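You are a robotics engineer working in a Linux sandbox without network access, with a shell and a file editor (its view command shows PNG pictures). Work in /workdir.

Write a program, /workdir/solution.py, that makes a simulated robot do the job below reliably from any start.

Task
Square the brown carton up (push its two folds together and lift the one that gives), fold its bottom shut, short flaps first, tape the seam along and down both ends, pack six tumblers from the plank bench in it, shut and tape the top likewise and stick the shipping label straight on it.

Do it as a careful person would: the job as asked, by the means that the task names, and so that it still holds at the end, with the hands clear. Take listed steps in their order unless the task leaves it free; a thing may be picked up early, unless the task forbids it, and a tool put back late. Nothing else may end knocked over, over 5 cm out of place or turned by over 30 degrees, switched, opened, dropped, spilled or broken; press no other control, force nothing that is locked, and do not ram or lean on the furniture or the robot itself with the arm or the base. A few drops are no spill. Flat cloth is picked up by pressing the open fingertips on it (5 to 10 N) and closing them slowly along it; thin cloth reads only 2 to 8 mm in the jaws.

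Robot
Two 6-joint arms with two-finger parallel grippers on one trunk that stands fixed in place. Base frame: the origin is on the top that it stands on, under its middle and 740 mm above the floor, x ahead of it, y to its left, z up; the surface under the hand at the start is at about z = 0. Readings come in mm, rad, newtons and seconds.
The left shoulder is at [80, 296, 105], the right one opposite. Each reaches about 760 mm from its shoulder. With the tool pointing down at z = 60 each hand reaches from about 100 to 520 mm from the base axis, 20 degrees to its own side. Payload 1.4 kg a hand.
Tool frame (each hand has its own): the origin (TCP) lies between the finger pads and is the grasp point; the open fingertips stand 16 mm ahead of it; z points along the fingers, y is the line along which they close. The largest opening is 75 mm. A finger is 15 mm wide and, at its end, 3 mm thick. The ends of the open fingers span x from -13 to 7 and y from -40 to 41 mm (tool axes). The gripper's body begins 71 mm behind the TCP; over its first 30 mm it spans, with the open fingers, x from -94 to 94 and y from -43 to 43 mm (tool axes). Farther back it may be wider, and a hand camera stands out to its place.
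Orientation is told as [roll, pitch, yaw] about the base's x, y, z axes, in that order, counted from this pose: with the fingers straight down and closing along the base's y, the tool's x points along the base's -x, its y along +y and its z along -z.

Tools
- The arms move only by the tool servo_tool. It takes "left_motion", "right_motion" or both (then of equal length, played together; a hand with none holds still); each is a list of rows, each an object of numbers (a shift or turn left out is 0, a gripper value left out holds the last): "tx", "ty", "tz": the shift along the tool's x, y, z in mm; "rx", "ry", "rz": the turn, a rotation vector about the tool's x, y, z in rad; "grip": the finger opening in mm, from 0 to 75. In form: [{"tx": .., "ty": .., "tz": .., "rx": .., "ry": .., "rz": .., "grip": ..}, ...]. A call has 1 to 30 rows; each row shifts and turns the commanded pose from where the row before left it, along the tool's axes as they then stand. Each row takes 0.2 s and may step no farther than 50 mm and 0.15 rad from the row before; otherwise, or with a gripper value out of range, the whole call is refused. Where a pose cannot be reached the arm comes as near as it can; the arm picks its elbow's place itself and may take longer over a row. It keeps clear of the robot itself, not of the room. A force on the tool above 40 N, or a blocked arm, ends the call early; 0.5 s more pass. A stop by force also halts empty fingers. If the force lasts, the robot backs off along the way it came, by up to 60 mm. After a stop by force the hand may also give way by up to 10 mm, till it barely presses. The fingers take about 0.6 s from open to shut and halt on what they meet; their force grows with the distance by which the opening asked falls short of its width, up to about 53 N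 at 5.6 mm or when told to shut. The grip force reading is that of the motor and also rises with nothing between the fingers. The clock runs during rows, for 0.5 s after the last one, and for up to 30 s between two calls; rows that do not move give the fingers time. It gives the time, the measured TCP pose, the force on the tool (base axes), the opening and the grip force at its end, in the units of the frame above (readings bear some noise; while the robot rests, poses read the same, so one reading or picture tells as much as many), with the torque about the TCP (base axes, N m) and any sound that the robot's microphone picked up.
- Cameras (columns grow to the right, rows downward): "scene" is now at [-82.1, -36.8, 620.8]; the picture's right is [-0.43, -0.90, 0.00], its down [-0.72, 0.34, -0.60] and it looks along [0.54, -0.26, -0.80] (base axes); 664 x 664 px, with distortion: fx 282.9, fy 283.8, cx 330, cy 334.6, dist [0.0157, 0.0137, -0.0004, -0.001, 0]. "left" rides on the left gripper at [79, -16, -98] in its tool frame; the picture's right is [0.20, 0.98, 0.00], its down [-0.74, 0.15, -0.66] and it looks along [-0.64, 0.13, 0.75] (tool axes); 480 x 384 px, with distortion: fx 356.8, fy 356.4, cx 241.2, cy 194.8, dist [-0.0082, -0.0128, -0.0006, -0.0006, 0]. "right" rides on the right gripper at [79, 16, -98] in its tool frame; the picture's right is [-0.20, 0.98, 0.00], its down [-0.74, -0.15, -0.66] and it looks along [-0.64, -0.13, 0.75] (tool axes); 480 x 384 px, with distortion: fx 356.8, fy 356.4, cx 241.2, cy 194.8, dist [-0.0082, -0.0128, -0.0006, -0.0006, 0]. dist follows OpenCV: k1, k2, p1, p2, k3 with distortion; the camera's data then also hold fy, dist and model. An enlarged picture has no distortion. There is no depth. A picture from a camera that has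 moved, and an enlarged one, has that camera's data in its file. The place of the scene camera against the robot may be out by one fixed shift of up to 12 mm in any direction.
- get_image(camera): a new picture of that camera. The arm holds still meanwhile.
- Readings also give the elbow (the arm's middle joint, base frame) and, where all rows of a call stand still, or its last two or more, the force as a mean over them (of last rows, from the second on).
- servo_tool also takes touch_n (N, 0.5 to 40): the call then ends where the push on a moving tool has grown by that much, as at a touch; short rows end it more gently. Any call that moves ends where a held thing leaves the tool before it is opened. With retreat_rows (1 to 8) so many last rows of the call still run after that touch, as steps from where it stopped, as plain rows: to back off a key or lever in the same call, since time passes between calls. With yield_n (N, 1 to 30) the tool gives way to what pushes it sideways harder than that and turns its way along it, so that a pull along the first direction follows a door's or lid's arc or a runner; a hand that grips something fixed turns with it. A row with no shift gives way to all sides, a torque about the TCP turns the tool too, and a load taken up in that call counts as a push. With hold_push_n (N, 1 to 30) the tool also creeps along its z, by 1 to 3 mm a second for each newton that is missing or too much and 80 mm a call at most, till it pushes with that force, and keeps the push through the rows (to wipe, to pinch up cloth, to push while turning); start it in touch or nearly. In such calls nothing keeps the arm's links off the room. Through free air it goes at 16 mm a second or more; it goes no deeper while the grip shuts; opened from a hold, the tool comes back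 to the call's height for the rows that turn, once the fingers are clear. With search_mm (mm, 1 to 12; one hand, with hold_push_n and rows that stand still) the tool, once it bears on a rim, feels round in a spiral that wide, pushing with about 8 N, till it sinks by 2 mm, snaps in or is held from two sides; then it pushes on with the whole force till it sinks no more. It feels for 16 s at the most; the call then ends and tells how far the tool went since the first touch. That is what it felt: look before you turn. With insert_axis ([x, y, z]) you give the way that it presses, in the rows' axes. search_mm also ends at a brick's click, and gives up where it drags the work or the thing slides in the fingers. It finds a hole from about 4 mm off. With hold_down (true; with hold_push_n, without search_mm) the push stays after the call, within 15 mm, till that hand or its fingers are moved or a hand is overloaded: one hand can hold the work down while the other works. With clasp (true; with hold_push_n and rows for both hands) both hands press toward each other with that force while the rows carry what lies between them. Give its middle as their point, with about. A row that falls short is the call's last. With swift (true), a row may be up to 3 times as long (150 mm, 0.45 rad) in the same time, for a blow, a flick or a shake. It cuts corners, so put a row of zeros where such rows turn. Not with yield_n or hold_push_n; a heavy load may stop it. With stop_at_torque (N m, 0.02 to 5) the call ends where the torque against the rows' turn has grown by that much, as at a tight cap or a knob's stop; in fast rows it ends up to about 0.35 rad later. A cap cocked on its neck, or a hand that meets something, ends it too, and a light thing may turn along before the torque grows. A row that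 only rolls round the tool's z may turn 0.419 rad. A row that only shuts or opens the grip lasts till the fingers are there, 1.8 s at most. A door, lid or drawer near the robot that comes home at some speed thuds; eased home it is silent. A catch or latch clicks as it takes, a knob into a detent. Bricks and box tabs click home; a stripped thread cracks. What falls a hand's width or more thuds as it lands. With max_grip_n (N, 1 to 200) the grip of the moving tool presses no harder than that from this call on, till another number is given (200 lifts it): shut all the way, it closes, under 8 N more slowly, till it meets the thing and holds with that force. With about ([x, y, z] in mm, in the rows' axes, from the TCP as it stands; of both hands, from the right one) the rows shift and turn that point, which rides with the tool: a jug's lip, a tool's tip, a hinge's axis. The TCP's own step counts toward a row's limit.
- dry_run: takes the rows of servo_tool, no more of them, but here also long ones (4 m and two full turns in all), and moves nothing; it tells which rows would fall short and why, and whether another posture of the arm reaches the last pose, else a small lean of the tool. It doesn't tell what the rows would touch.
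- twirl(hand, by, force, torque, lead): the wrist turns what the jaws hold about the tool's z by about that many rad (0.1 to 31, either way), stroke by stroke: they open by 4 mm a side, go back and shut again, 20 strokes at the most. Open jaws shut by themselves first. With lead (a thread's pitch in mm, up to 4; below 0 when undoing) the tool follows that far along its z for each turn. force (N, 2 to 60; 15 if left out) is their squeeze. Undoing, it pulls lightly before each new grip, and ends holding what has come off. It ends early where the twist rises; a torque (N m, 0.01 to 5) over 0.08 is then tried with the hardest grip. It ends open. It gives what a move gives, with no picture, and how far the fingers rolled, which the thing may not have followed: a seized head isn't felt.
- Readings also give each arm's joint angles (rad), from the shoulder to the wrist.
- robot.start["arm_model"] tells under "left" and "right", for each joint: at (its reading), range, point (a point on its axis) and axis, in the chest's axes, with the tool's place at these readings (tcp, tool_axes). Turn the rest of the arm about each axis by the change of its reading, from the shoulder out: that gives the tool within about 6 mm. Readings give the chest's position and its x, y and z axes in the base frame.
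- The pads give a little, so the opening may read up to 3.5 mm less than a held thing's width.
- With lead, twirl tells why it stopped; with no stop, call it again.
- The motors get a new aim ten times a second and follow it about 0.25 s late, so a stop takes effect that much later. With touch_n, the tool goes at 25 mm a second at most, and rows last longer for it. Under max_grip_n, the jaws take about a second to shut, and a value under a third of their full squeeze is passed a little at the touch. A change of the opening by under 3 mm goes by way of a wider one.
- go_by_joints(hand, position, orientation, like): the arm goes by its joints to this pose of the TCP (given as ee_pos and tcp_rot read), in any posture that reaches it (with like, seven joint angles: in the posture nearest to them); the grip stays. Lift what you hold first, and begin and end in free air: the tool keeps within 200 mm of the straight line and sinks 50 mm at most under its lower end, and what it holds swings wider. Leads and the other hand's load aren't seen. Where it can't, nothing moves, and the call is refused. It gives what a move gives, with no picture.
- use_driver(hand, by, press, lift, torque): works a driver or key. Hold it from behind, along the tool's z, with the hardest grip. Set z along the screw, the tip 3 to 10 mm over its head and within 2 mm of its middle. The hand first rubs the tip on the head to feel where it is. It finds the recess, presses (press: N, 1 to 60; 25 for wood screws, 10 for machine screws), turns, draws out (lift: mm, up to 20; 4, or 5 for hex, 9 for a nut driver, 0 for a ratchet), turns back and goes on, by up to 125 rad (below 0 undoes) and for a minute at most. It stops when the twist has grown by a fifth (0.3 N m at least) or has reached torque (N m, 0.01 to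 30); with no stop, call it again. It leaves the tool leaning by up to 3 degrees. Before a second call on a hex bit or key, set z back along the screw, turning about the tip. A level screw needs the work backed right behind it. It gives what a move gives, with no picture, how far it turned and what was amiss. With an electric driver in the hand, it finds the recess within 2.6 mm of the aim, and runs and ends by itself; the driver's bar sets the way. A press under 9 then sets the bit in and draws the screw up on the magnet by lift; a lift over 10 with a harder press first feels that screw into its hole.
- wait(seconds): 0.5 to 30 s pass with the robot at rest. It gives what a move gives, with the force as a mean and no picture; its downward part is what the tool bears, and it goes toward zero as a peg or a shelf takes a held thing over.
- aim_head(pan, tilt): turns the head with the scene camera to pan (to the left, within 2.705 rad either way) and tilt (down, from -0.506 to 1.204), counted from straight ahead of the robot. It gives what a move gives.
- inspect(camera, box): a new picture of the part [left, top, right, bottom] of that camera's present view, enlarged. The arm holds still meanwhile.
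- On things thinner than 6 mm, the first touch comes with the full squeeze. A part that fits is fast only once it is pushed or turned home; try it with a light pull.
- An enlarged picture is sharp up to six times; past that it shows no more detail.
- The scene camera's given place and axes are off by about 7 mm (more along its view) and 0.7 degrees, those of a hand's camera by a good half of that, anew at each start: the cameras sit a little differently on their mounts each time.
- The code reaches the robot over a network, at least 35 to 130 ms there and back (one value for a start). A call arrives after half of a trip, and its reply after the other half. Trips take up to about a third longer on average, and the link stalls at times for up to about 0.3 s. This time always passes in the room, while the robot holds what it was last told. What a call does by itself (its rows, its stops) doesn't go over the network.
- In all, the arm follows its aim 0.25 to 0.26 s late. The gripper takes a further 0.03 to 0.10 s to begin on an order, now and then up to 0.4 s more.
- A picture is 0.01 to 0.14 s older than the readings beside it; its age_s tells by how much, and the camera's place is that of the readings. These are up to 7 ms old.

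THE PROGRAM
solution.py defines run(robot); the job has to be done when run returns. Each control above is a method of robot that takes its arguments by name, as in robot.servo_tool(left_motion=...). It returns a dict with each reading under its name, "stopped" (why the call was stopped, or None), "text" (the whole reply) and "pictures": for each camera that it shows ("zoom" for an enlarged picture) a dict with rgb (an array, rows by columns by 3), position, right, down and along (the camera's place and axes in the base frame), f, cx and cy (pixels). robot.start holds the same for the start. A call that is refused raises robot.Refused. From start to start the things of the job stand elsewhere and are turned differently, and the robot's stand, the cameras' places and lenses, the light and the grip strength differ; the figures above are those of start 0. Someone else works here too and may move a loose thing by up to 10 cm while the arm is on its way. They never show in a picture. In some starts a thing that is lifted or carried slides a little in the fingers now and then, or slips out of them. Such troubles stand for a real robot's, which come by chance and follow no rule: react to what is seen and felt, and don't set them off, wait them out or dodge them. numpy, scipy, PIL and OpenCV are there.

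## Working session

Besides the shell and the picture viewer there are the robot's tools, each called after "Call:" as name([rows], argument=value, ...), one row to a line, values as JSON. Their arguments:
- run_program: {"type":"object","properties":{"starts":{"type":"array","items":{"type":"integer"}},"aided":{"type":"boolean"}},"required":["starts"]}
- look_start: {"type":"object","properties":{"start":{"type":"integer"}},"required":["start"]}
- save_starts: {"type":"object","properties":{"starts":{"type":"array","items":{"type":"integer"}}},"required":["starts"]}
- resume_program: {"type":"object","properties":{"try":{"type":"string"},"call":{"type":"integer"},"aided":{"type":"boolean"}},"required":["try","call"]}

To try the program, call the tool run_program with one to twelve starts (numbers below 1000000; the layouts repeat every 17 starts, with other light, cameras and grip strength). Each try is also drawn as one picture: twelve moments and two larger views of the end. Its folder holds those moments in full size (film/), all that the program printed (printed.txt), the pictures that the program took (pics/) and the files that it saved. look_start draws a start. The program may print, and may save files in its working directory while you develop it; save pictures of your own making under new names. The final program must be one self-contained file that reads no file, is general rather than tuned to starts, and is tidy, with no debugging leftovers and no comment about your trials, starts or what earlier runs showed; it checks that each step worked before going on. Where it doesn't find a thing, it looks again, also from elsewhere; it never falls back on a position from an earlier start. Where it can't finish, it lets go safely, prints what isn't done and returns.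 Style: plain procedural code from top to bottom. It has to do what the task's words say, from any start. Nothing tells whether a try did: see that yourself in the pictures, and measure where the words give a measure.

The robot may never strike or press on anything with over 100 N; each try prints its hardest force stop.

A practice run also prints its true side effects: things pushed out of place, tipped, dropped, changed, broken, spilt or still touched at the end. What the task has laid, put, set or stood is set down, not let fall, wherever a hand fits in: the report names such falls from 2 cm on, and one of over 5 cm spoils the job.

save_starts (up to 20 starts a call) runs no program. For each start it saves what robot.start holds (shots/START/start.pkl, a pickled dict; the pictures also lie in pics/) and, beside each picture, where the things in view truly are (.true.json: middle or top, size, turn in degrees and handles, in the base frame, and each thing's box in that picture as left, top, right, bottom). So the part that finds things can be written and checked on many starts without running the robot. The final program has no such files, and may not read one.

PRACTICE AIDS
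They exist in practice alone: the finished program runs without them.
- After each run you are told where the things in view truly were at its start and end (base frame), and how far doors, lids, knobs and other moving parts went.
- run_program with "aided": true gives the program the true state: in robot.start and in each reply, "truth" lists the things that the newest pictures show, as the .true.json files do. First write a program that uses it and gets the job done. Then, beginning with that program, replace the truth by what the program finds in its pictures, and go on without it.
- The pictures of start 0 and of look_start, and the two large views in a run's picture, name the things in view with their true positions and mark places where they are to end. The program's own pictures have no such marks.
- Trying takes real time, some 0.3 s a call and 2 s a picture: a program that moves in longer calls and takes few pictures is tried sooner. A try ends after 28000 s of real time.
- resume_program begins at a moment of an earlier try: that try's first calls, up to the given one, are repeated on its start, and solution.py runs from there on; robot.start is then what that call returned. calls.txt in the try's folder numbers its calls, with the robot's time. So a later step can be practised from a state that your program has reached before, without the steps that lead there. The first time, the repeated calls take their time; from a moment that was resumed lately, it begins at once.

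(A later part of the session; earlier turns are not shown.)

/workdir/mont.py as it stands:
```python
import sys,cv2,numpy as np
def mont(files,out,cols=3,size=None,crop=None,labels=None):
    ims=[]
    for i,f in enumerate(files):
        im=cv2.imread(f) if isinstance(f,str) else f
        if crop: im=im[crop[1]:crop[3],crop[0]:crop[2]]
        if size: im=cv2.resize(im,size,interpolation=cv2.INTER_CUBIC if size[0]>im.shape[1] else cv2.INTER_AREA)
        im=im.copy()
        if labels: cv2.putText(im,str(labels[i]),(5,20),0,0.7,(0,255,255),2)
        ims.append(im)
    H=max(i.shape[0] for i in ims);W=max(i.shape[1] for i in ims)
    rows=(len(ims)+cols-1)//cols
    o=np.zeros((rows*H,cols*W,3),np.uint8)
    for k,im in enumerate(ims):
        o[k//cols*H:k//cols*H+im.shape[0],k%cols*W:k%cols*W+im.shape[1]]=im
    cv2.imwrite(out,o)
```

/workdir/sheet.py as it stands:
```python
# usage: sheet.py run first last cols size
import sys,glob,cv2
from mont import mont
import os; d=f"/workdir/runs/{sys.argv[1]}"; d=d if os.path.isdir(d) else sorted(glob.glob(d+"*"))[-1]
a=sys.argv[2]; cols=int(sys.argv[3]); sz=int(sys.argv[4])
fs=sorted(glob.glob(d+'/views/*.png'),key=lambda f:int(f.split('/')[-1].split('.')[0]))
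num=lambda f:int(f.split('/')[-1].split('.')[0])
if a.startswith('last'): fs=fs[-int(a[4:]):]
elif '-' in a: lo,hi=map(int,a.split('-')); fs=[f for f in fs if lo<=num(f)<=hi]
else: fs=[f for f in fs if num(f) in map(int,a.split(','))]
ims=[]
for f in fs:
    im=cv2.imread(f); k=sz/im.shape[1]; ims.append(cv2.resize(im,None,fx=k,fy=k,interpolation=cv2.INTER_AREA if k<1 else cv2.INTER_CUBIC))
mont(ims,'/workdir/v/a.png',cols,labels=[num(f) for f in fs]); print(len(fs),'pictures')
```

```bash
cd /workdir; cat src/h_tumbler.py; grep -n "^def \|^[A-Z_]* *[,=]" src/e_see.py
```

```text
# ---------------------------------------------------------------- tumblers

GLASS_GRIP = 49.0
GRASP_TILTS = (0, 0.3, 0.5, 0.7)
RIGHTING = [(np.pi, 0.9), (0, -0.6), (np.pi, 0.72)]
ROW_Y = 39.0


def from_under_label(spot):
    """The shift that takes a tumbler at that spot out from under the label, which overhangs its feeder."""
    if 'label' not in STATE['solids']:
        return 0 * Z
    shifts = (far * rz(heading)[:, 0] for far in (0, 6, 12, 18, 100) for heading in np.arange(12) * np.pi / 6)
    return next(shift for shift in shifts if solid_distance(vec(*spot[:2], 5) + shift, STATE['solids']['label']) > 32)


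def tumbler_grasp(hand, spot, tilt, name):
    """The roomiest pose with that tilt for holding a tumbler at a spot on the bench, and its margin. A hand that has
    missed there twice doesn't try again."""
    misses = sum(h == hand and np.hypot(*(there - spot)[:2]) < 12 for h, there in STATE['misses'])
    if misses > 1 or np.linalg.norm(from_under_label(spot)) > 20:
        return -np.inf, None
    grasps = (pose((*spot[:2], GLASS_GRIP), leaning(bearing(spot, hand) + turn, tilt))
              for turn in np.radians([0, 20, -20, 40, -40, 60, -60, 80, -80, 100, -100]))
    margin, way = roomiest(hand, ([T, raised(hand, T, 25), raised(hand, T, 65)] for T in grasps
                                  if reach_margin(hand, shifted(T, 12 * Z)) > 0.05), 68, [name], ample=14)
    return margin, way and way[0]


def grippable(name):
    return any(tumbler_grasp(hand, STATE['tumblers'][name], tilt, name)[0] > 3 for tilt in GRASP_TILTS for hand in SIDE)


def confirm_tumbler(hand, spot):
    """How far off its spot the hand's camera sees the tumbler under it. A place that surprises has to show in two
    pictures. Seen at a flat angle, a rim that seems nearer or farther is rather higher or lower."""
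    (x, y), expected = spot[:2], 0 * Z
    for _ in range(2):
        view = look(hand)
        rims = tumblers_in(view, (x - 18, x + 18, y - 18, y + 18), hidden=5)
        off = min((vec(*(rim - (x, y)), 0) for score, rim in rims if score > 0.45), default=1e3 * X, key=np.linalg.norm)
        sight = unit(vec(x, y, GLASS_HEIGHT) - view['T'][:3, 3])
        off = off - sight * (off @ sight) * np.clip((0.75 + sight[2]) / 0.3, 0, 0.9)
        print('take', hand, spot[:2].round(), off.round(1), sight[2].round(2))  # DEV
        if np.linalg.norm(off - expected) < 4 and np.linalg.norm(off) < 15:
            return off
        expected = off
    raise Trouble('a tumbler is not where it was')


def grip_tumbler(hand, name, grasp, frame, rest):
    """Grips the tumbler that has that pose, and lifts it. With the hand at rest, it would stand on the bench."""
    move(step=15, **{hand: [raised(hand, grasp, 30), grasp]})
    if not 38 < set_grip(hand, 0, max_grip_n=15) < 54:
        STATE['misses'].append((hand, frame[:3, 3]))
        set_grip(hand, 68)
        raise Trouble('the fingers have missed a tumbler')
    forget_tumbler(name)
    STATE['holding'][hand] = (name, rest, rest[2, 3] + (inverse(frame) @ where(hand))[2, 3] - (inverse(frame) @ grasp)[2, 3])
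    STATE['held'][hand] = apply(inverse(grasp) @ frame, tumbler_outline(6))
    out = shifted(grasp, from_under_label(frame[:3, 3]))
    move(step=20, **{hand: [raised(hand, out, up) for up in (6, 30, 65)]})


def take_tumbler(hand, name, grasp):
    travel({hand: 68}, **{hand: raised(hand, grasp, 65)})
    move(step=20, **{hand: raised(hand, grasp, 40)})
    off = confirm_tumbler(hand, grasp[:3, 3])
    grip_tumbler(hand, name, shifted(grasp, off), pose(grasp[:3, 3] * [1, 1, 0] + off), shifted(grasp, off * [1, 1, 0]))


def let_go(hand, opening):
    del STATE['holding'][hand]
    STATE['held'][hand], STATE['load'][hand] = np.zeros((0, 3)), (0, None)
    set_grip(hand, opening)


def put_tumbler(hand, spot):
    name, _, height = STATE['holding'][hand]
    spot = shifted(spot, (height - spot[2, 3]) * Z)
    travel(**{hand: raised(hand, spot, 65)})
    move(step=15, **{hand: [raised(hand, spot, 30), raised(hand, spot, 8), shifted(spot, -3 * Z)]})
    here = where(hand)
    let_go(hand, 68)
    note_tumbler(name, here[:3, 3])
    move(step=20, **{hand: [raised(hand, spot, 30), raised(hand, spot, 65)]})


def free_spots(name, zones):
    """Places on the bench where a tumbler would stand clear of the zones and of everything else."""
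    grid, free = (a[::4, ::4] for a in STATE['wood'])
    spots = grid[(free > 40) & (grid[..., 0] > 100) & (grid[..., 0] < 560) & (np.abs(grid[..., 1]) < 520)]
    for margin, box in [(35, zone) for zone in zones] + [(58, box) for n, box in STATE['solids'].items() if n != name]:
        spots = spots[solid_distance(spots + 10 * Z, box) > margin]
    return spots


def side_grasps(hand, frame, name, tilts):
    """The roomiest of these (turn, tilt) for gripping a fallen tumbler across: the margin and the hand's pose."""
    heading, middle = np.arctan2(frame[1, 2], frame[0, 2]), apply(frame, 42 * Z) + 2 * Z
    poses = (pose(middle, leaning(heading + turn, tilt)) for turn, tilt in tilts)
    margin, way = roomiest(hand, ([T, raised(hand, T, 30), raised(hand, T, 70)] for T in poses
                                  if reach_margin(hand, shifted(T, 10 * Z)) > 0.07), 68, [name], ample=10)
    return margin, way and way[0]


def resting_pose(hand, name, hold, upright):
    """Where the hand that holds a fallen tumbler so can stand it on the bench, or else lay it down so that a hand can."""
    frame = STATE['fallen'][name]
    spots = sorted(free_spots(name, []), key=lambda spot: abs(base_distance(hand, spot) - 400) + np.linalg.norm(spot - frame[:3, 3]) / 3)
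    for spot, yaw in itertools.product(spots[:80:2], range(0, 360, 30)):
        there = place(*spot[:2], yaw) @ (np.eye(4) if upright else pose((-29, 0, frame[2, 3]), ry(1.48)))
        T = there @ hold
        if (reach_margin(hand, shifted(T, 10 * Z)) > 0.1 and roomiest(hand, [[T, raised(hand, T, 65)]], 68, [name])[0] > 10
                and (upright or any(side_grasps(h, there, name, RIGHTING)[0] >= 10 for h in SIDE))):
            return T
    return None


def stand_up(name):
    """Grips a fallen tumbler across, the hand tilted along it, and turns it upright. Where no such grip has room, it is
    first laid down elsewhere."""
    frame = STATE['fallen'][name]
    for tilts, hand in itertools.product((RIGHTING, [(turn, tilt) for tilt in (0, 0.35, 0.7) for turn in (np.pi, 0)]), SIDE):
        margin, grasp = side_grasps(hand, frame, name, tilts)
        rest = resting_pose(hand, name, inverse(frame) @ grasp, tilts is RIGHTING) if margin > 2 else None
        if rest is not None:
            print('stand up', hand, tilts is RIGHTING, margin)  # DEV
            park(OTHER[hand])
            travel({hand: 72}, **{hand: raised(hand, grasp, 70)})
            grip_tumbler(hand, name, grasp, frame, rest)
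            return put_tumbler(hand, rest)
    raise Trouble('no hand can stand a fallen tumbler up')


def gather_tumblers():
    """Finds the tumblers that are not packed yet, and stands up any that has fallen over."""
    for _ in range(6):
        see_tumblers()
        if not STATE['fallen']:
            return
        STATE['one is lost'] = True
        stand_up(next(iter(STATE['fallen'])))
    raise Trouble('a tumbler does not stay upright')


def pull_free(name):
    """Takes a tumbler's wall loosely between the fingertips and slides it out of a tight spot. Tells whether it could."""
    spot, boxes = STATE['tumblers'][name], [box for other, box in STATE['solids'].items() if other != name]
    headings, turns = np.radians(np.arange(0, 360, 30)), (np.pi / 2, -np.pi / 2)
    for tilt, far, heading, hand, turn in itertools.product((0, 0.35, 0.7), (40, 70), headings, SIDE, turns):
        shift = far * rz(heading)[:, 0]
        fork = fingers_at(spot + 22 * unit(shift) + (56 - 6 * tilt) * Z, leaning(heading + turn, tilt), vec(-5, 0, 8 * tilt))
        way = [raised(hand, fork, 60), shifted(fork, 20 * Z), fork, shifted(fork, shift), shifted(fork, shift + 20 * Z)]
        if (roomiest(hand, [way], 20, [name])[0] > 4 and sweep_room(frames_along([pose(spot), pose(spot + shift)], 20), tumbler_outline(12), boxes) > 12
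                and max(tumbler_grasp(hand, spot + shift, tilt, name)[0] for tilt in GRASP_TILTS[:2]) > 10):
            print('pull free', hand, spot, shift)  # DEV
            park(OTHER[hand])
            travel({hand: 68}, **{hand: way[0]})
            fix = confirm_tumbler(hand, spot)
            way = [shifted(T, fix) for T in way]
            set_grip(hand, 20, max_grip_n=200)
            move(step=10, **{hand: way[1:3]})
            set_grip(hand, 8)
            move(step=6, **{hand: way[3]})
            set_grip(hand, 18)
            move(step=10, **{hand: [way[4], raised(hand, way[4], 40)]})
            note_tumbler(name, spot + fix + shift)
            return True
    return False


def relocate(name, spots, takers=()):
    """Moves a tumbler to the first of these spots that a hand can set it down on, and from which these takers can
    grip it upright. Tells whether there was one."""
    for needed in (10, 3):
        grasps = [(h, tilt, *tumbler_grasp(h, STATE['tumblers'][name], tilt, name)) for tilt in GRASP_TILTS for h in SIDE]
        grasps = [grasp for grasp in grasps if grasp[2] > needed]
        for spot in spots if grasps else ():
            for hand, tilt, _, grasp in grasps:
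                margin, there = tumbler_grasp(hand, spot, tilt, name)
                if margin > needed and all(tumbler_grasp(h, spot, 0, name)[0] > needed for h in takers):
                    print('relocate', hand, tilt, spot[:2])  # DEV
                    park(OTHER[hand])
                    take_tumbler(hand, name, grasp)
                    put_tumbler(hand, there)
                    return True
    return False


def clear_tumblers(zones):
    """Sets the tumblers that stand in these zones aside, if possible where the hands that will pack them reach well."""
    def blocking():
        return [n for n, spot in STATE['tumblers'].items() if min(solid_distance(spot + 10 * Z, zone) for zone in zones) < 30]

    def best_spots(name):
        aside = [spot for n, spot in STATE['tumblers'].items() if n not in blocking()]
        short = [h for h in ('right', 'left') if sum(base_distance(h, spot) < 440 for spot in aside) < 3] or ['left']
        return sorted(free_spots(name, zones), key=lambda spot: np.linalg.norm(spot - STATE['tumblers'][name]) + 3 * min(
            max(0, base_distance(h, spot) - 435) + 30 * k for k, h in enumerate(short)))

    while names := sorted(blocking(), key=lambda n: -STATE['tumblers'][n][0]):
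        if not any(relocate(name, best_spots(name)) for name in names) and not any(pull_free(name) for name in names if not grippable(name)):
            raise Trouble('a tumbler cannot be moved out of the way')
    park('left', 'right')


def well_path(hand, x, y, heights):
    """Poses above one another in the open carton, tilted only as far as the wrist needs at each height."""
    path = []
    for z in heights:
        poses = [STATE['carton'] @ pose((x, y, z), leaning(-SIDE[hand] * np.pi / 2, tilt)) for tilt in np.arange(0, 0.9, 0.04)]
        path.append(next((T for T in poses if reach_margin(hand, T) > 0.05), poses[0]))
    return path


def shove_tumbler(hand, end):
    """With shut fingers, pushes the last tumbler of the hand's row into the corner at that end."""
    y = ROW_Y * SIDE[hand]
    set_grip(hand, 0, max_grip_n=200)
    move(step=15, **{hand: well_path(hand, -14 * end, y, (120, 56))})
    steer(hand, well_path(hand, 46 * end, y, (56,))[0], within=3, step=6, axes=(1, 1, 0))
    print('   shoved', tip_in(STATE['carton'], hand).round())  # DEV
    move(step=20, **{hand: well_path(hand, 25 * end, y, (70, 120, 155, 185, 215, 245))})


def pack_tumbler(hand):
    """Sets the held tumbler down in the hand's own row: the first two on the short flaps, whence they go into the
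    corners, the third between them."""
    end = (1, -1, 0)[STATE['packed'].count(hand)]
    seat = (9 if end else 5) + STATE['holding'][hand][2]
    path = well_path(hand, 44 * end, ROW_Y * SIDE[hand], (245, 215, 185, 155, 120, seat + 10, seat - 3))
    confirm_carton()
    travel(**{hand: path[0]})
    width = gap(hand)
    move(step=15, **{hand: path[1:]})
    above = where(hand)[2, 3] - seat
    print('   packed', hand, tip_in(STATE['carton'], hand, (0, 0, 0)).round(), round(above), gap(hand))  # DEV
    if above > 12 or gap(hand) < width - 3:
        move(step=15, **{hand: path[4::-1]})
        raise Trouble('a tumbler does not go down to the floor of the carton')
    let_go(hand, 56)
    STATE['packed'].append(hand)
    move(step=15, **{hand: path[4]})
    if end:
        shove_tumbler(hand, end)
    else:
        move(step=20, **{hand: path[3::-1]})


def pack_next():
    """Packs one tumbler, or else moves one to where a hand whose row isn't full can grip it upright."""
    hands = [h for h in ('right', 'left') if STATE['packed'].count(h) < 3]
    options = [(base_distance(OTHER[h], spot), h, name, *tumbler_grasp(h, spot, 0, name))
               for h in hands for name, spot in STATE['tumblers'].items()]
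    options = [option for option in options if option[3] > 5]
    if options:
        _, hand, name, _, grasp = max(options, key=lambda option: option[0])
        park(OTHER[hand])
        take_tumbler(hand, name, grasp)
        pack_tumbler(hand)
        park(hand)
        see_carton()
    elif not any(relocate(name, sorted(free_spots(name, []), key=lambda s: np.linalg.norm(s - spot)
                                       + 5 * max(0, base_distance(hands[0], s) - 430)), hands[:1])
                 for name, spot in list(STATE['tumblers'].items())):
        if not any(pull_free(name) for name in list(STATE['tumblers']) if not grippable(name)):
            raise Trouble('no hand can get at a tumbler')
5:GLASS_RADIUS, GLASS_HEIGHT, CLEAR_RIM = 24.5, 58.0, 0.55
6:LABEL_HEIGHT, FLAT_TOP = 75.0, 11.0
9:def tones(view):
18:def bench_hue(views):
26:def seen_from_above(view, area, cell, z):
33:def patch(x0, x1, y0, y1, cell=2.0):
37:def disc(inner, outer, centre=(0, 0, 0)):
43:def mean_under(image, points, cell, yaw=0.0):
52:def peaks(score, count, apart_cells):
61:def match_shape(grid, parts, step, count):
69:def corners(frame, *spans):
73:def tumblers_in(view, area, rim=GLASS_HEIGHT, hidden=3):
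91:def tumbler_outline(count):
96:def tumbler_shapes(view, middle, span, turns, count=1):
115:def fallen_in(view, spot, span):
129:def pieces_of(lines, length=20.0):
138:def loop(points):
142:def rectangle(x0, x1, y0, y1, z):
146:def card_colour(view):
155:def edge_profiles(view, pieces, reach, blur, on_card):
173:def edge_matches(view, pieces_at, frame, span, turn, blur, on_card, count=1):
198:def fit_edges(view, pieces_at, frame, reach=25, turn=0.16, on_card=True):
209:def edge_support(view, pieces, on_card=True):
217:WHOLE_BENCH = (-120, 900, -1000, 600)
218:FLAT_EDGES = pieces_of([((x, s * 48, FLAT_TOP), (x, s * 112, FLAT_TOP)) for s in (1, -1) for x in (-169, -33, -27.5, 167)]
222:ROLLER, ROLL, ROLL_RADIUS, HANDLE_HEIGHT = vec(231, -34, 0), vec(125, 26.5, 0), 54.0, 29.0
223:LEAFLET_UP = vec(0.5, 0, 0.866)
226:def flat_carton_guesses(view):
238:def label_guesses(view):
247:def red_parts(view):
253:def gun_guesses(view):
261:def label_rim(view, frame):
276:def label_shows(view, label):
283:def fit_label(view, frame):
297:def ring_of(radius, centre, count=24):
301:def fit_outline(view, mask, outline, spread):
320:def gun_outline(view, gun):
330:def fit_gun(view, gun):
339:def find_leaflet(view):
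358:def find_wall(view):
371:def free_wood(view):
378:def tape_shares(view, points):
```

```bash
cd /workdir; cat dev.py | head -150; cat e_full.py; cat build.py
```

```text
# ---- development harness (never part of the final program)
import pickle, time, json, os, traceback, builtins, glob
np.set_printoptions(precision=2, suppress=True, linewidth=220)
DEV = {'calls': 0, 't0': time.time(), 'troubles': 0}
SHAPES = {n: globals()[n] for n in 'FLAT TUBE STANDING HALF_FOLDED BOTTOM_FOLDED BOTTOM_TAPED ON_END UPRIGHT TOP_CREASED TOP_FOLDED TOP_TAPED'.split()}
rad = np.radians
def print(*a, **k):
    with open('log.txt', 'a') as f: builtins.print('[%d]' % DEV['calls'], *a, file=f)
    if a and isinstance(a[0], str) and a[0].startswith(('While', 'Not done', 'The ')): builtins.print('[%d]' % DEV['calls'], *a)
class Counted:
    def __init__(s, robot): s._r = robot; s.start = robot.start; s.Refused = robot.Refused
    def __getattr__(s, name):
        f = getattr(s._r, name)
        def g(**kw):
            DEV['calls'] += 1
            r = f(**kw)
            if name == 'servo_tool':
                with open('log.pkl', 'ab') as o: pickle.dump((DEV['calls'], dict(STATE['command']), {k: v for k, v in r.items() if k != 'pictures'}), o)
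                if r.get('heard') and 'rip' not in str(r['heard']): print('   HEARD', r['heard'])
            return r
        return g
def DEV_VIEW(name, view):
    os.makedirs('views', exist_ok=True)
    pickle.dump({k: v for k, v in view.items() if k != 'rgb'} | {'name': name, 'truth': STATE.get('truth'), 'hands': {h: where(h) for h in SIDE}, 'gaps': {h: gap(h) for h in SIDE}, 'carton': STATE.get('carton')}, open('views/%03d.pkl' % DEV['calls'], 'wb'))
    view['call'] = DEV['calls']
    cv2.imwrite('views/%03d.png' % DEV['calls'], view['rgb'][..., ::-1], [cv2.IMWRITE_PNG_COMPRESSION, 1])
def shape_name(shape): return next((n for n, s in SHAPES.items() if s is shape), None)
def mark(name):
    st = {k: v for k, v in STATE.items() if k not in ('robot', 'shape', 'truth')}
    for k in ('overview', 'carton view'):
        if st.get(k): st[k] = {a: b for a, b in st[k].items() if a not in ('tones', 'card')}
    st['reading'] = {k: v for k, v in st['reading'].items() if k != 'pictures'}
    st['shape name'] = shape_name(STATE.get('shape'))
    pickle.dump((st, DEV['calls']), open('mark_%s.pkl' % name, 'wb'))
    print('MARK', name, 'clock', STATE['reading']['clock'], 'real', round(time.time() - DEV['t0']), 'cpu', round(time.process_time()))
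def restore(run, name):
    st, DEV['calls'] = pickle.load(open('/workdir/runs/%s/mark_%s.pkl' % (run, name), 'rb'))
    STATE.update(st)
    if st.get('shape name'): STATE['shape'] = SHAPES[st['shape name']]
def truth(*keys):
    return [t for t in (STATE.get('truth') or []) if any(k in t['name'] for k in keys)]
def angles():
    short = lambda n: ''.join({'back': 'K', 'bottom': 'b', 'top': 't', 'flap': '', 'wall': ''}.get(w, w[0].upper()) for w in n.split()[2:]) or 'C'
    if STATE.get('truth'): print('      ', ' '.join(sorted('%s=%s' % (short(t['name']), round(t['now']) if 'now' in t else (t.get('centre') or t.get('top'), t.get('yaw'), t.get('tilt'))) for t in truth('brown carton'))).replace('.0,', ',').replace(', ', ','))
def DEV_CARTON(frame, supports):
    print('   carton', frame[:2, 3].round(), round(np.degrees(yaw_of(frame)), 1), np.round(supports, 2)); angles()
class Halt(Exception): pass
def DEV_TROUBLE(step, tried):
    DEV['troubles'] += 1; DEV['grave'] = DEV.get('grave', 0) + ('not where' not in str(__import__('sys').exc_info()[1]))
    print(''.join(traceback.format_exc().split('\n    ')[0:0]), [f.name for f in traceback.extract_tb(__import__('sys').exc_info()[2])][1:])
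    mark('trouble%d' % DEV['troubles']); look('scene')
    if 'carton' in STATE: snap()
    if DEV['grave'] >= DEV.get('halt', 99) or DEV['troubles'] > 8: raise Halt()
def snap(points=None):
    if DEV.get('snaps', True):
        v = look_at(corners(STATE['carton'], (-130, 130), (-110, 110), (0, 230)) if points is None else points); angles(); return v
def from_mark(robot, marks):
    """restores the mark that matches the moment resumed; gives its name"""
    def miss(m):
        r = pickle.load(open('/workdir/runs/%s/mark_%s.pkl' % m, 'rb'))[0]['reading']
        return abs(r['clock'] - robot.start['clock']) / 300 + sum(np.abs(np.subtract(r[h + '_joint angles'], robot.start[h + '_joint angles'])).sum() for h in SIDE)
    m = min(marks, key=miss); restore(*m); builtins.print('resumed', m, DEV['calls']); print('resumed', m)
    return m[1]
def job(first=None, last=None):
    names = [s.__name__ for s, _ in STEPS]
    for step, words in STEPS[names.index(first) + 1 if first else 0:names.index(last) + 1 if last else None]:
        if not see_through(step, words):
            builtins.print('FAILED at', step.__name__); withdraw(); return False
        mark(step.__name__)
    return True
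def run(robot):
    begin(Counted(robot))
    try:
        experiment(robot)
    except Halt:
        builtins.print('halted')
    except Exception:
        print(traceback.format_exc()); builtins.print(traceback.format_exc()[-500:])
    mark('end'); builtins.print('calls', DEV['calls'], 'clock', round(STATE['reading']['clock']), 'real', round(time.time() - DEV['t0']))
def replay_state(run, call):
    """the arms' state after a call of an earlier run"""
    with open('/workdir/runs/%s/log.pkl' % run, 'rb') as f:
        while True:
            try: n, cmd, r = pickle.load(f)
            except EOFError: break
            if n > call: break
            STATE['command'] = cmd; STATE['reading'] = r
    DEV['calls'] = call; STATE['astray'] = set()
def felt(h, point=TIP):
    q = ik(h, read_pose(h))[0]; tau = (ik(h, STATE['command'][h])[0] - q) * STIFFNESS
    w = 1 / np.array([1, 1, 1, .15, .15, .15])
    return np.linalg.lstsq((jacobian(h, q, point)[:3] * 1e-3).T * w[:, None], tau * w, rcond=None)[0]
say = builtins.print
def experiment(robot):
    DEV['halt']=3; job()
import sys,glob
src=''.join(open(f).read() for f in sorted(glob.glob('/workdir/src/*.py')))
if sys.argv[1]=='final':
    src='\n'.join(l for l in src.split('\n') if '# DEV' not in l)
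else:
    src=src.replace('\ndef run(robot)','\ndef final_run(robot)')+'\n'+open('/workdir/dev.py').read()+'\n'+open(sys.argv[1]).read()
compile(src,'solution.py','exec')
open('/workdir/solution.py','w').write(src)
```

```bash
cd /workdir; sed -n 1,128p src/e_see.py; cat devlib.py; cat src/c_cam.py | sed -n 1,110p
```

```text
# ---------------------------------------------------------------- finding things

GLASS_RADIUS, GLASS_HEIGHT, CLEAR_RIM = 24.5, 58.0, 0.55
LABEL_HEIGHT, FLAT_TOP = 75.0, 11.0


def tones(view):
    """Lightness, warmth (1 on the bench, near 0 on what is grey) and redness beyond the bench's, for each pixel."""
    if 'tones' not in view:
        r, g, b = np.log(cv2.GaussianBlur(view['rgb'].astype(np.float32), (0, 0), 0.7) + 10).transpose(2, 0, 1)
        warmth, redness = STATE['bench hue'][view['name']]
        view['tones'] = np.dstack([(r + g + b) / 3, 1 + (r - b - warmth) / 0.58, r - g - redness]).astype(np.float32)
    return view['tones']


def bench_hue(views):
    """The bench's own tint in one camera."""
    grid = level_grid(60, 400, -250, 250, 8)
    r, g, b = np.log(np.vstack([values[inside] for values, inside in (sample(view, grid) for view in views)]) + 10.0).T
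    wood = r - b > np.quantile(r - b, 0.3)
    return float(np.median((r - b)[wood])), float(np.median((r - g)[wood]))


def seen_from_above(view, area, cell, z):
    """A grid on a level plane over the area (x0, x1, y0, y1), the picture's three tones on it, and what it shows of it."""
    grid = level_grid(*area, cell, z)
    values, inside = sample(view, grid, tones(view))
    return grid, *np.ascontiguousarray(values.transpose(2, 0, 1)), inside


def patch(x0, x1, y0, y1, cell=2.0):
    return level_grid(x0, x1, y0, y1, cell).reshape(-1, 3)


def disc(inner, outer, centre=(0, 0, 0)):
    points = patch(-outer, outer, -outer, outer, 1.0)
    radii = np.linalg.norm(points, axis=1)
    return points[(radii >= inner) & (radii <= outer)] + centre


def mean_under(image, points, cell, yaw=0.0):
    """For each place of a top view, the image's mean under these points when they are turned by yaw and laid there."""
    at = np.rint(-(points @ rz(yaw).T)[:, :2] / cell).astype(int)
    half = np.abs(at).max()
    kernel = np.zeros((2 * half + 1, 2 * half + 1), np.float32)
    np.add.at(kernel, (at[:, 0] + half, at[:, 1] + half), 1 / len(points))
    return cv2.filter2D(image.astype(np.float32), -1, kernel, borderType=cv2.BORDER_CONSTANT)


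def peaks(score, count, apart_cells):
    score, found = score.copy(), []
    for _ in range(count):
        row, column = np.unravel_index(score.argmax(), score.shape)
        found.append((row, column))
        cv2.circle(score, (int(column), int(row)), int(apart_cells), -9, -1)
    return found


def match_shape(grid, parts, step, count):
    """The likeliest poses of a flat shape, with their scores. Its parts are pairs of a top view and points on it."""
    cell, yaws = grid[0, 0, 0] - grid[1, 0, 0], np.radians(np.arange(-180, 180, step))
    scores = np.array([sum(mean_under(image, points, cell, yaw) for image, points in parts) for yaw in yaws])
    best, turn = scores.max(0), yaws[scores.argmax(0)]
    return [(best[at], pose(grid[at], rz(turn[at]))) for at in peaks(best, count, 40 / cell)]


def corners(frame, *spans):
    return apply(frame, list(itertools.product(*spans)))


def tumblers_in(view, area, rim=GLASS_HEIGHT, hidden=3):
    """Gold rims round a grey inside: how clear each is, and its place. So many twelfths of a rim may be hidden."""
    x0, x1, y0, y1 = area
    grid, light, warmth, _, inside = seen_from_above(view, (x0 - 30, x1 + 30, y0 - 30, y1 + 30), 1.0, rim)
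    gold = np.where(inside, np.minimum(warmth, 1.3) + 0.5 * light, 0)
    ring, within = disc(22, 24), disc(15, 19)
    contrast = np.sort([mean_under(gold, ring[ring @ rz(a)[:, 0] > 22], 1) - mean_under(gold, within[
        within @ rz(a)[:, 0] > 0.96 * np.linalg.norm(within, axis=1)], 1) for a in np.arange(12) * np.pi / 6], axis=0)
    score = np.minimum(contrast[hidden:hidden + 4], 1).mean(0) * (mean_under((warmth < 0.85) & inside, disc(0, 18), 1) > 0.5)
    score *= cv2.dilate(mean_under(cv2.dilate(np.uint8(inside & (warmth > 1.3)), np.ones((3, 3))), ring, 1), np.ones((7, 7))) > 0.08
    found = []
    for at in peaks(score, 6, 35):
        if score[at] > 0.36:
            near = np.maximum(score - 0.8 * score[at], 0) * (np.linalg.norm(grid - grid[at], axis=2) < 5)
            found.append((score[at], np.tensordot(near, grid[..., :2], 2) / near.sum()))
    return found


def tumbler_outline(count):
    """Points on the edge of a tumbler's foot, then on its rim."""
    return np.vstack([ring_of(17.5, 0 * Z, count), ring_of(GLASS_RADIUS, GLASS_HEIGHT * Z, count)])


def tumbler_shapes(view, middle, span, turns, count=1):
    """The best poses near a place for a tumbler that is turned in one of these ways, and how well each explains what is
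    dark and what is gold in the picture."""
    (x, y), sight = middle[:2], unit(view['T'][:3, 3] - middle)
    grid, light, warmth, _, inside = seen_from_above(view, (x - span - 50, x + span + 50, y - span - 50, y + span + 50), 2.0, middle[2])
    dark = inside & ((warmth < 0.7) | (light < np.median(light) - 0.55))
    gold, around, scores = cv2.dilate(np.uint8(inside & (warmth > 1.35)), np.ones((2, 2))), patch(-64, 64, -64, 64, 3), []
    for R in turns:
        points = (tumbler_outline(24) - GLASS_HEIGHT / 2 * Z) @ R.T
        flat = points - np.outer(points[:, 2], sight / sight[2])
        sides = ConvexHull(flat[:, :2]).equations
        out = (around[:, :2] @ sides[:, :2].T + sides[:, 2]).max(1)
        rim = flat[24:][(points[24:] - points[24:].mean(0)) @ sight > 0] - 2 * (R[:, 2] - R[2, 2] * sight / sight[2])
        scores.append(mean_under(dark, around[out < -3], 2) - mean_under(dark, around[(out > 2) & (out < 8)], 2) + 0.5 * mean_under(gold, rim, 2))
    scores = np.array(scores)[:, 25:-25, 25:-25]
    best = [(at, turns[scores.argmax(0)[at]]) for at in peaks(scores.max(0), count, 20)]
    return [(scores.max(0)[at], pose(grid[25:, 25:][at] - GLASS_HEIGHT / 2 * R[:, 2], R)) for at, R in best]


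def fallen_in(view, spot, span):
    """The poses of the tumblers that lie on their sides near a spot: origin in the foot, z toward the rim."""
    turns, found = [rz(yaw) @ ry(1.48) for yaw in np.radians(np.arange(0, 360, 5))], []
    for score, frame in tumbler_shapes(view, vec(*spot[:2], 21), span, turns[::3], 1 + span // 30):
        if score > 0.75:
            score, frame = tumbler_shapes(view, apply(frame, GLASS_HEIGHT / 2 * Z), 12, turns)[0]
            standing = tumbler_shapes(view, vec(*apply(frame, GLASS_HEIGHT / 2 * Z)[:2], GLASS_HEIGHT / 2), 24, [np.eye(3)])[0][0]
            print('fallen', apply(frame, 29 * Z).round(), np.degrees(np.arctan2(frame[1, 2], frame[0, 2])).round(), round(score, 2), round(standing, 2))  # DEV
            found += [frame] * bool(score > max(1, standing + 0.05))
    return found


# ---------------------------------------------------------------- fitting edges

import glob,pickle,sys
exec(''.join(open(f).read() for f in sorted(glob.glob('/workdir/src/*.py'))))
np.set_printoptions(precision=2,suppress=True,linewidth=220)
from mont import mont
def rundir(r): return sorted(glob.glob(f'/workdir/runs/{r}*'))[-1]
def loadview(run,n):
    d=rundir(run); v=pickle.load(open(f'{d}/views/{n:03d}.pkl','rb'))
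    v['rgb']=cv2.imread(f'{d}/views/{n:03d}.png')[...,::-1].copy(); return v
def viewlist(run): return sorted(int(f.split('/')[-1][:-4]) for f in glob.glob(rundir(run)+'/views/*.pkl'))
def down(yaw=0, tilt=0, az=None):
    az = yaw if az is None else az
    return rz(az) @ ry(-tilt) @ rz(yaw - az) @ TOOL_DOWN
def logs(run):
    out=[]
    with open(rundir(run)+'/log.pkl','rb') as f:
        while True:
            try: out.append(pickle.load(f))
            except EOFError: return out
rad=np.radians
def blank(): STATE.update(sag=np.zeros(6), load={h:(0,None) for h in SIDE}, offset={h:np.zeros(6) for h in SIDE}, shift={h:np.zeros(3) for h in SIDE},held={h:np.zeros((0,3)) for h in SIDE},solids={})
def dense(hand,g):
    P=hand_points(hand,g); ex=[]
    for s in (1,-1):
        prof=[(16,2,-4),(0,4.5,-19),(-15,7,-35),(-28,12,-48),(-42,18,-62),(-50,22,-77),(-58,27,-92),(-70,27,-92)]
        ex+=[(x,s*min(g/2+th,56),z) for z,th,x0 in prof for x in np.linspace(x0,7,6)]
        ex+=[(x,s*43,z) for z in (-75,-95) for x in np.linspace(-92,5,6)]
    return np.vstack([P,ex])
def forces(run,mark='end',lo=0,hi=9999,point=TIP):
    st,_=pickle.load(open(rundir(run)+'/mark_%s.pkl'%mark,'rb')); STATE.update(st)
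    for n,cmd,r in logs(run):
        if not lo<=n<=hi: continue
        out=[]
        for h in SIDE:
            qc=ik(h,cmd[h])[0]; q=ik(h,read_pose(h,r))[0]; tau=(qc-q)*STIFFNESS
            J=jacobian(h,q,point)[:3]*1e-3; w=1/np.array([1,1,1,.15,.15,.15])
            F=np.linalg.lstsq(J.T*w[:,None],tau*w,rcond=None)[0]
            out.append('%s tip %s F %s'%(h[0],apply(to_true(h,read_pose(h,r)),point).round(),F.round(1)))
        print(n,' | '.join(out))
import json
def layout(n):
    out={}
    for f in glob.glob(f'/workdir/shots/{n}/pics/*.true.json'):
        d=json.load(open(f)); d=d if isinstance(d,list) else d.get('things',d)
        for t in d:
            p=t.get('centre') or t.get('top') or t.get('middle')
            out[(t['name'],tuple(p))]=t
    return list(out.values())
def named(L,name): return [t for t in L if t['name']==name]
SURVEY=[0,1,2,3,4,6,7,9,10,12,14,16]
def sv(n,call): return loadview('059_start%d'%n if n!=1 else '059_start1/../059_start1',call)
def rundir(r):
    return r if r.startswith('/') else '/workdir/runs/'+r if os.path.isdir('/workdir/runs/'+r) else sorted(glob.glob(f'/workdir/runs/{r}*'))[-1]
import os
def state(run,mark='end'): STATE.update(pickle.load(open(rundir(run)+'/mark_%s.pkl'%mark,'rb'))[0])
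def all_truth(run):
    out={}
    for c in viewlist(run):
        v=pickle.load(open(f'{rundir(run)}/views/{c:03d}.pkl','rb'))
        for t in v['truth'] or []: out[(t['name'],tuple(t.get('centre') or t.get('top') or t.get('middle')))]=t
    return list(out.values())
DEV_SCORES=[]
def survey(n):
    r='059_start%d'%n; state(r); V={c:loadview(r,c) for c in viewlist(r) if c>50 or c<9}
    for c,v in V.items():
        if c<9: v['T']=v['T']@STATE['scene_fix']
    STATE['bench hue']={'scene':bench_hue([V[51]])}
    return V,all_truth(r)
def err(T,t,dyaw=0,local=(0,0,0)):
    C=pose((*t['centre'][:2],0),rz(rad(t['yaw']+dyaw)))@pose(local); E=inverse(C)@T
    return np.round([E[0,3],E[1,3],np.degrees(yaw_of(E))],1)
def draw(view,pieces,col=(255,0,0)):
    im=view.setdefault('drawn',view['rgb'].copy())
    for a,b in project(view,pieces): cv2.line(im,tuple(np.int32(a*8)),tuple(np.int32(b*8)),col,1,cv2.LINE_AA,3)
    return im[...,::-1]
def overlay(run,n):
    v=loadview(run,n)
    for h in SIDE:
        T=v['hands'][h]; g=v['gaps'][h]
        for s in (1,-1):
            P=apply(T,[(x,s*g/2,z) for x,z in ((7,-60),(7,16),(-4,16),(-62,-42))])
            draw(v,np.stack([P[:-1],P[1:]],1),(0,255,0))
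    return v['drawn'][...,::-1]
def why(hand,T,opening=0,ignore=()):
    o=hand_points(hand,opening); clouds,thick=postures(hand,T,o)
    d={'reach':100*reach_margin(hand,T)+15,'body':body_room(hand,clouds),'bench':bench_room(clouds[0],o)}
    for n,b in STATE['solids'].items():
        if n not in ignore: d[n]=(solid_distance(clouds[0],b)-thick).min()
    return [(k,round(float(v))) for k,v in sorted(d.items(),key=lambda kv:kv[1])[:3]]
def load(run,mark='end'):
    state(run,mark)
    if STATE.get('shape name'): STATE['shape']=globals()[STATE['shape name']]


# ---------------------------------------------------------------- cameras

def camera_from(picture):
    """A picture with its camera's pose as told by the robot."""
    return {'rgb': picture['rgb'], 'dist': np.array(picture.get('dist', np.zeros(5)), float),
            'K': np.array([[picture['f'], 0, picture['cx']], [0, picture.get('fy', picture['f']), picture['cy']], [0, 0, 1]]),
            'T': pose(picture['position'], Rotation.from_matrix(
                np.column_stack([picture['right'], picture['down'], picture['along']])).as_matrix())}


def look(name, box=None):
    """A new picture (enlarged if a box is given) with the calibrated pose of its camera."""
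    if box is None:
        reading = STATE['robot'].get_image(camera=name)
    else:
        reading = STATE['robot'].inspect(camera=name, box=[float(b) for b in box])
    view = camera_from(reading['pictures'][name if box is None else 'zoom']) | {'name': name}
    if name == 'scene':
        view['T'] = view['T'] @ STATE['scene_fix']
    else:
        view['in_tool'] = inverse(read_pose(name)) @ view['T'] @ STATE['mount'][name]
        view['T'] = where(name) @ view['in_tool']
    STATE['truth'] = reading.get('truth')  # DEV
    DEV_VIEW(name, view)  # DEV
    return view


def project(view, points):
    c = apply(inverse(view['T']), points)
    x, y = c[..., 0] / np.maximum(c[..., 2], 1e-3), c[..., 1] / np.maximum(c[..., 2], 1e-3)
    k1, k2, p1, p2, k3 = view['dist']
    if view['dist'].any():
        x, y = np.clip(x, -3, 3), np.clip(y, -3, 3)
        r2 = np.minimum(x * x + y * y, 3.5)
        g = 1 + r2 * (k1 + r2 * (k2 + r2 * k3))
        x, y = x * g + 2 * p1 * x * y + p2 * (r2 + 2 * x * x), y * g + p1 * (r2 + 2 * y * y) + 2 * p2 * x * y
    K = view['K']
    return np.stack([K[0, 0] * x + K[0, 2], K[1, 1] * y + K[1, 2]], -1)


def camera_rays(view, pixels):
    flat = cv2.undistortPoints(np.asarray(pixels, float).reshape(-1, 1, 2), view['K'], view['dist']).reshape(-1, 2)
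    return np.column_stack([flat, np.ones(len(flat))])


def hit_level(T, rays, z=0.0):
    d = rays @ T[:3, :3].T
    return T[:3, 3] + d * ((z - T[2, 3]) / np.minimum(d[:, 2], -1e-6))[:, None]


def on_level(view, pixels, z=0.0):
    return hit_level(view['T'], camera_rays(view, pixels), z)


def sample(view, points, image=None):
    """The picture's values at points in space, and whether they lie in it."""
    image = view['rgb'] if image is None else image
    uv = project(view, points).astype(np.float32)
    inside = (uv >= 0).all(-1) & (uv[..., 0] <= image.shape[1] - 1) & (uv[..., 1] <= image.shape[0] - 1)
    return cv2.remap(image, uv[..., 0], uv[..., 1], cv2.INTER_LINEAR, borderMode=cv2.BORDER_REPLICATE), inside


def level_grid(x0, x1, y0, y1, cell, z=0.0):
    """Points of a level plane, laid out as seen from above with x up and y to the left."""
    xs, ys = np.meshgrid(np.arange(x1, x0, -cell), np.arange(y1, y0, -cell), indexing='ij')
    return np.stack([xs, ys, np.full(xs.shape, float(z))], -1)


def look_at(points, margin=12, least=110):
    """An enlarged scene picture that holds these points."""
    whole = STATE['overview']
    uv = project(whole, points).reshape(-1, 2)
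    size = whole['rgb'].shape[0]
    side = min(size, max(least, np.ptp(uv, axis=0).max() + 2 * margin))
    corner = np.clip((uv.min(0) + uv.max(0) - side) / 2, 0, size - side)
    return look('scene', [*corner, *(corner + side)])


def bench_features(view, grid):
    """Features of the bench's grain: their places on the bench and their descriptors."""
    image, inside = sample(view, grid)
    grey = np.log(cv2.cvtColor(image, cv2.COLOR_RGB2GRAY).astype(np.float32) + 10)
    grey = cv2.GaussianBlur(grey, (0, 0), 1.2) - cv2.GaussianBlur(grey, (0, 0), 15)
    soft = cv2.GaussianBlur(image, (0, 0), 3).astype(np.float32)
    brown = soft[..., 0] > 1.3 * soft[..., 2] + 5
    mask = cv2.erode((inside & brown).astype(np.uint8), np.ones((13, 13), np.uint8))
    keys, descriptors = cv2.SIFT_create(contrastThreshold=0.02).detectAndCompute(
        np.clip(128 + 500 * grey, 0, 255).astype(np.uint8), mask)
    if descriptors is None:
        return np.zeros((0, 3)), np.zeros((0, 128), np.float32)
    at = np.array([k.pt for k in keys])
    return grid[0, 0] + at[:, 1:] * (grid[1, 0] - grid[0, 0]) + at[:, :1] * (grid[0, 1] - grid[0, 0]), descriptors


def match_features(a, b, within):
    """Pairs of bench points from two feature sets that agree on one plane."""
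    if min(len(a[0]), len(b[0])) < 10:
        return None
    near = np.zeros((len(a[0]), len(b[0])), np.uint8)
    for i, place in enumerate(a[0]):
        near[i] = np.abs(b[0][:, :2] - place[:2]).max(1) < within
    pairs = np.array([(m[0].queryIdx, m[0].trainIdx) for m in cv2.BFMatcher().knnMatch(a[1], b[1], 2, near)
                      if m and m[0].distance < (0.75 * m[1].distance if len(m) == 2 else 260)])
    if len(pairs) < 20:
        return None
    pa, pb = a[0][pairs[:, 0]], b[0][pairs[:, 1]]
    good = cv2.findHomography(pa[:, :2], pb[:, :2], cv2.RANSAC, 2.0)[1].ravel() > 0
    return (pa[good], pb[good]) if good.sum() >= 20 else None
```

```bash
cd /workdir; awk -F'[][]' '$2>=80' runs/100_start128/log.txt | cut -c1-220 | head -80
```

```text
[82] take right [ 341. -130.] [-1.7  2.4  0. ] -0.86
[86]    STOP ['stopped in row 2 (right hand): the held thing left the tool; the commanded pose is now the measured one']
[86] While making room: a move ended early: stopped in row 2 (right hand): the held thing left the tool; the commanded pose is now the measured one
[86]  ['make_room', 'clear_tumblers', '<genexpr>', 'relocate', 'put_tumbler', 'travel', 'play']
[86] MARK trouble1 clock 110.4 real 191 cpu 16
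[88]        C=([134,-79,2.0],-91,0) Ft=0 I=([94,-78,74.0],-91,None) K=178 Kt=0 L=2 Lt=0
[99] fallen [284. 169.  21.] 40.0 1.24 1.22
[99] fallen [208. 161.  21.] 55.0 1.06 1.24
[99] fallen [200.  79.  21.] 55.0 1.01 1.22
[100] fallen [208.  87.  21.] 105.0 1.02 1.2
[100] fallen [208. 161.  21.] 55.0 1.07 1.23
[100] fallen [ 66. 211.  21.] 0.0 0.74 0.42
[101] fallen [212. 307.  21.] 55.0 1.12 1.26
[101] fallen [368. 351.  21.] 45.0 0.98 1.28
[101] fallen [232. 331.  21.] -125.0 0.72 0.75
[101] fallen [408. 373.  21.] -155.0 0.72 0.4
[102] fallen [210. 307.  21.] 50.0 1.06 1.29
[104] fallen [334. -73.  21.] 100.0 0.95 0.65
[105] fallen [406. 381.  21.] -140.0 0.81 0.46
[107] fallen [ 514. -265.   21.] -35.0 0.87 0.68
[109] fallen [ 170. -433.   21.] -130.0 0.62 0.61
[110] fallen [ 502. -333.   21.] -20.0 1.15 0.77
[110] fallen [ 664. -449.   21.] -15.0 0.67 0.59
[110] fallen [ 534. -347.   21.] 145.0 0.81 0.72
[110] tumblers [[206.0, 302.0], [197.0, 161.0], [276.0, 169.0], [187.0, 83.0], [359.0, 344.0], [282.0, -23.0]] []
[110] berth 14 [90. 70.]
[110] route 21.993 7
[110] relocate left 0 [280. 400.]
[113] take left [276. 169.] [ 1.  -2.1  0. ] -0.84
[120] relocate left 0 [200. 440.]
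[123] take left [206. 302.] [ 2.2 -5.   0. ] -0.85
[124] take left [206. 302.] [ 2.2 -5.   0. ] -0.85
[131] relocate right 0.3 [ 360. -200.]
[135] take right [197. 161.] [984.5 -34.6  36.7] -0.7
[136] take right [197. 161.] [984.4 -34.8  37. ] -0.7
[136] While making room: a tumbler is not where it was
[136]  ['make_room', 'clear_tumblers', '<genexpr>', 'relocate', 'take_tumbler', 'confirm_tumbler']
[136] MARK trouble2 clock 166.1 real 287 cpu 27
[138]        C=([134,-79,2.0],-91,0) Fb=0 Ft=0 I=([94,-78,74.0],-91,None) Kt=0 L=2 Lb=0 Lt=0
[162] fallen [202.  81.  21.] 75.0 0.97 1.21
[162] fallen [268. 121.  21.] 55.0 0.97 1.14
[162] fallen [224.  91.  21.] -175.0 0.72 0.66
[163] fallen [202. 453.  21.] 55.0 1.11 1.29
[163] fallen [286. 413.  21.] 50.0 1.07 1.29
[163] fallen [366. 353.  21.] 25.0 1.02 1.25
[163] fallen [232. 491.  21.] -130.0 0.78 0.45
[164] fallen [208.  87.  21.] 105.0 1.0 1.18
[164] fallen [ 66. 211.  21.] 0.0 0.74 0.42
[165] fallen [202. 453.  21.] 60.0 1.03 1.27
[165] fallen [188. 411.  21.] 80.0 0.7 0.77
[167] fallen [406. 381.  21.] -140.0 0.81 0.46
[168] fallen [332. -73.  21.] 100.0 0.97 0.66
[169] tumblers [[187.0, 83.0], [359.0, 344.0], [198.0, 445.0], [279.0, 405.0], [282.0, -23.0], [255.0, 125.0]] []
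[169] berth 14 [90. 70.]
[169] route 21.993 7
[169] relocate right 0 [ 360. -200.]
[172] take right [255. 125.] [0.8 2.7 0. ] -0.86
[179] relocate right 0 [ 360. -300.]
[182] take right [187.  83.] [ 1.  -0.6  0. ] -0.85
[189] pull free left [281.78 -23.09   0.  ] [ -0. -40.   0.]
[192] take left [282. -23.] [-8.4 -6.4 -0.7] -0.71
[193] take left [282. -23.] [-7.9 -6.9 -0.7] -0.71
[199] relocate right 0 [ 420. -380.]
[203] take right [274. -70.] [17.7 31.1  0. ] -0.86
[204] take right [274. -70.] [18.  31.5  0. ] -0.86
[204] While making room: a tumbler is not where it was
[204]  ['make_room', 'clear_tumblers', '<genexpr>', 'relocate', 'take_tumbler', 'confirm_tumbler']
[204] MARK trouble3 clock 253.0 real 425 cpu 37
[206]        C=([134,-79,2.0],-91,0) Ft=0 I=([94,-78,74.0],-91,None) K=178 Kt=0 L=2 Lb=0 Lt=0
[227] tumblers [[363.0, -202.0], [361.0, -304.0], [198.0, 445.0], [359.0, 344.0], [279.0, 406.0], [282.0, -23.0]] []
[227] berth 14 [90. 70.]
[227] route 21.993 7
[227] pull free left [281.81 -23.17   0.  ] [ -0. -40.   0.]
[229] take left [282. -23.] [-7.2 -7.4 -0.6] -0.72
[230] take left [282. -23.] [-7.2 -7.3 -0.6] -0.72
[236] relocate right 0.3 [ 420. -380.]
[240] take right [275. -70.] [ 8.1 22.2  2.1] -0.7
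[241] take right [275. -70.] [ 7.9 21.7  2. ] -0.7
[241] While making room: a tumbler is not where it was
[241]  ['make_room', 'clear_tumblers', '<genexpr>', 'relocate', 'take_tumbler', 'confirm_tumbler']
```

```bash
cd /workdir; python3 sheet.py 100_start128 104,168,99,192 2 600 >/dev/null; echo ok
```

```text
ok
```

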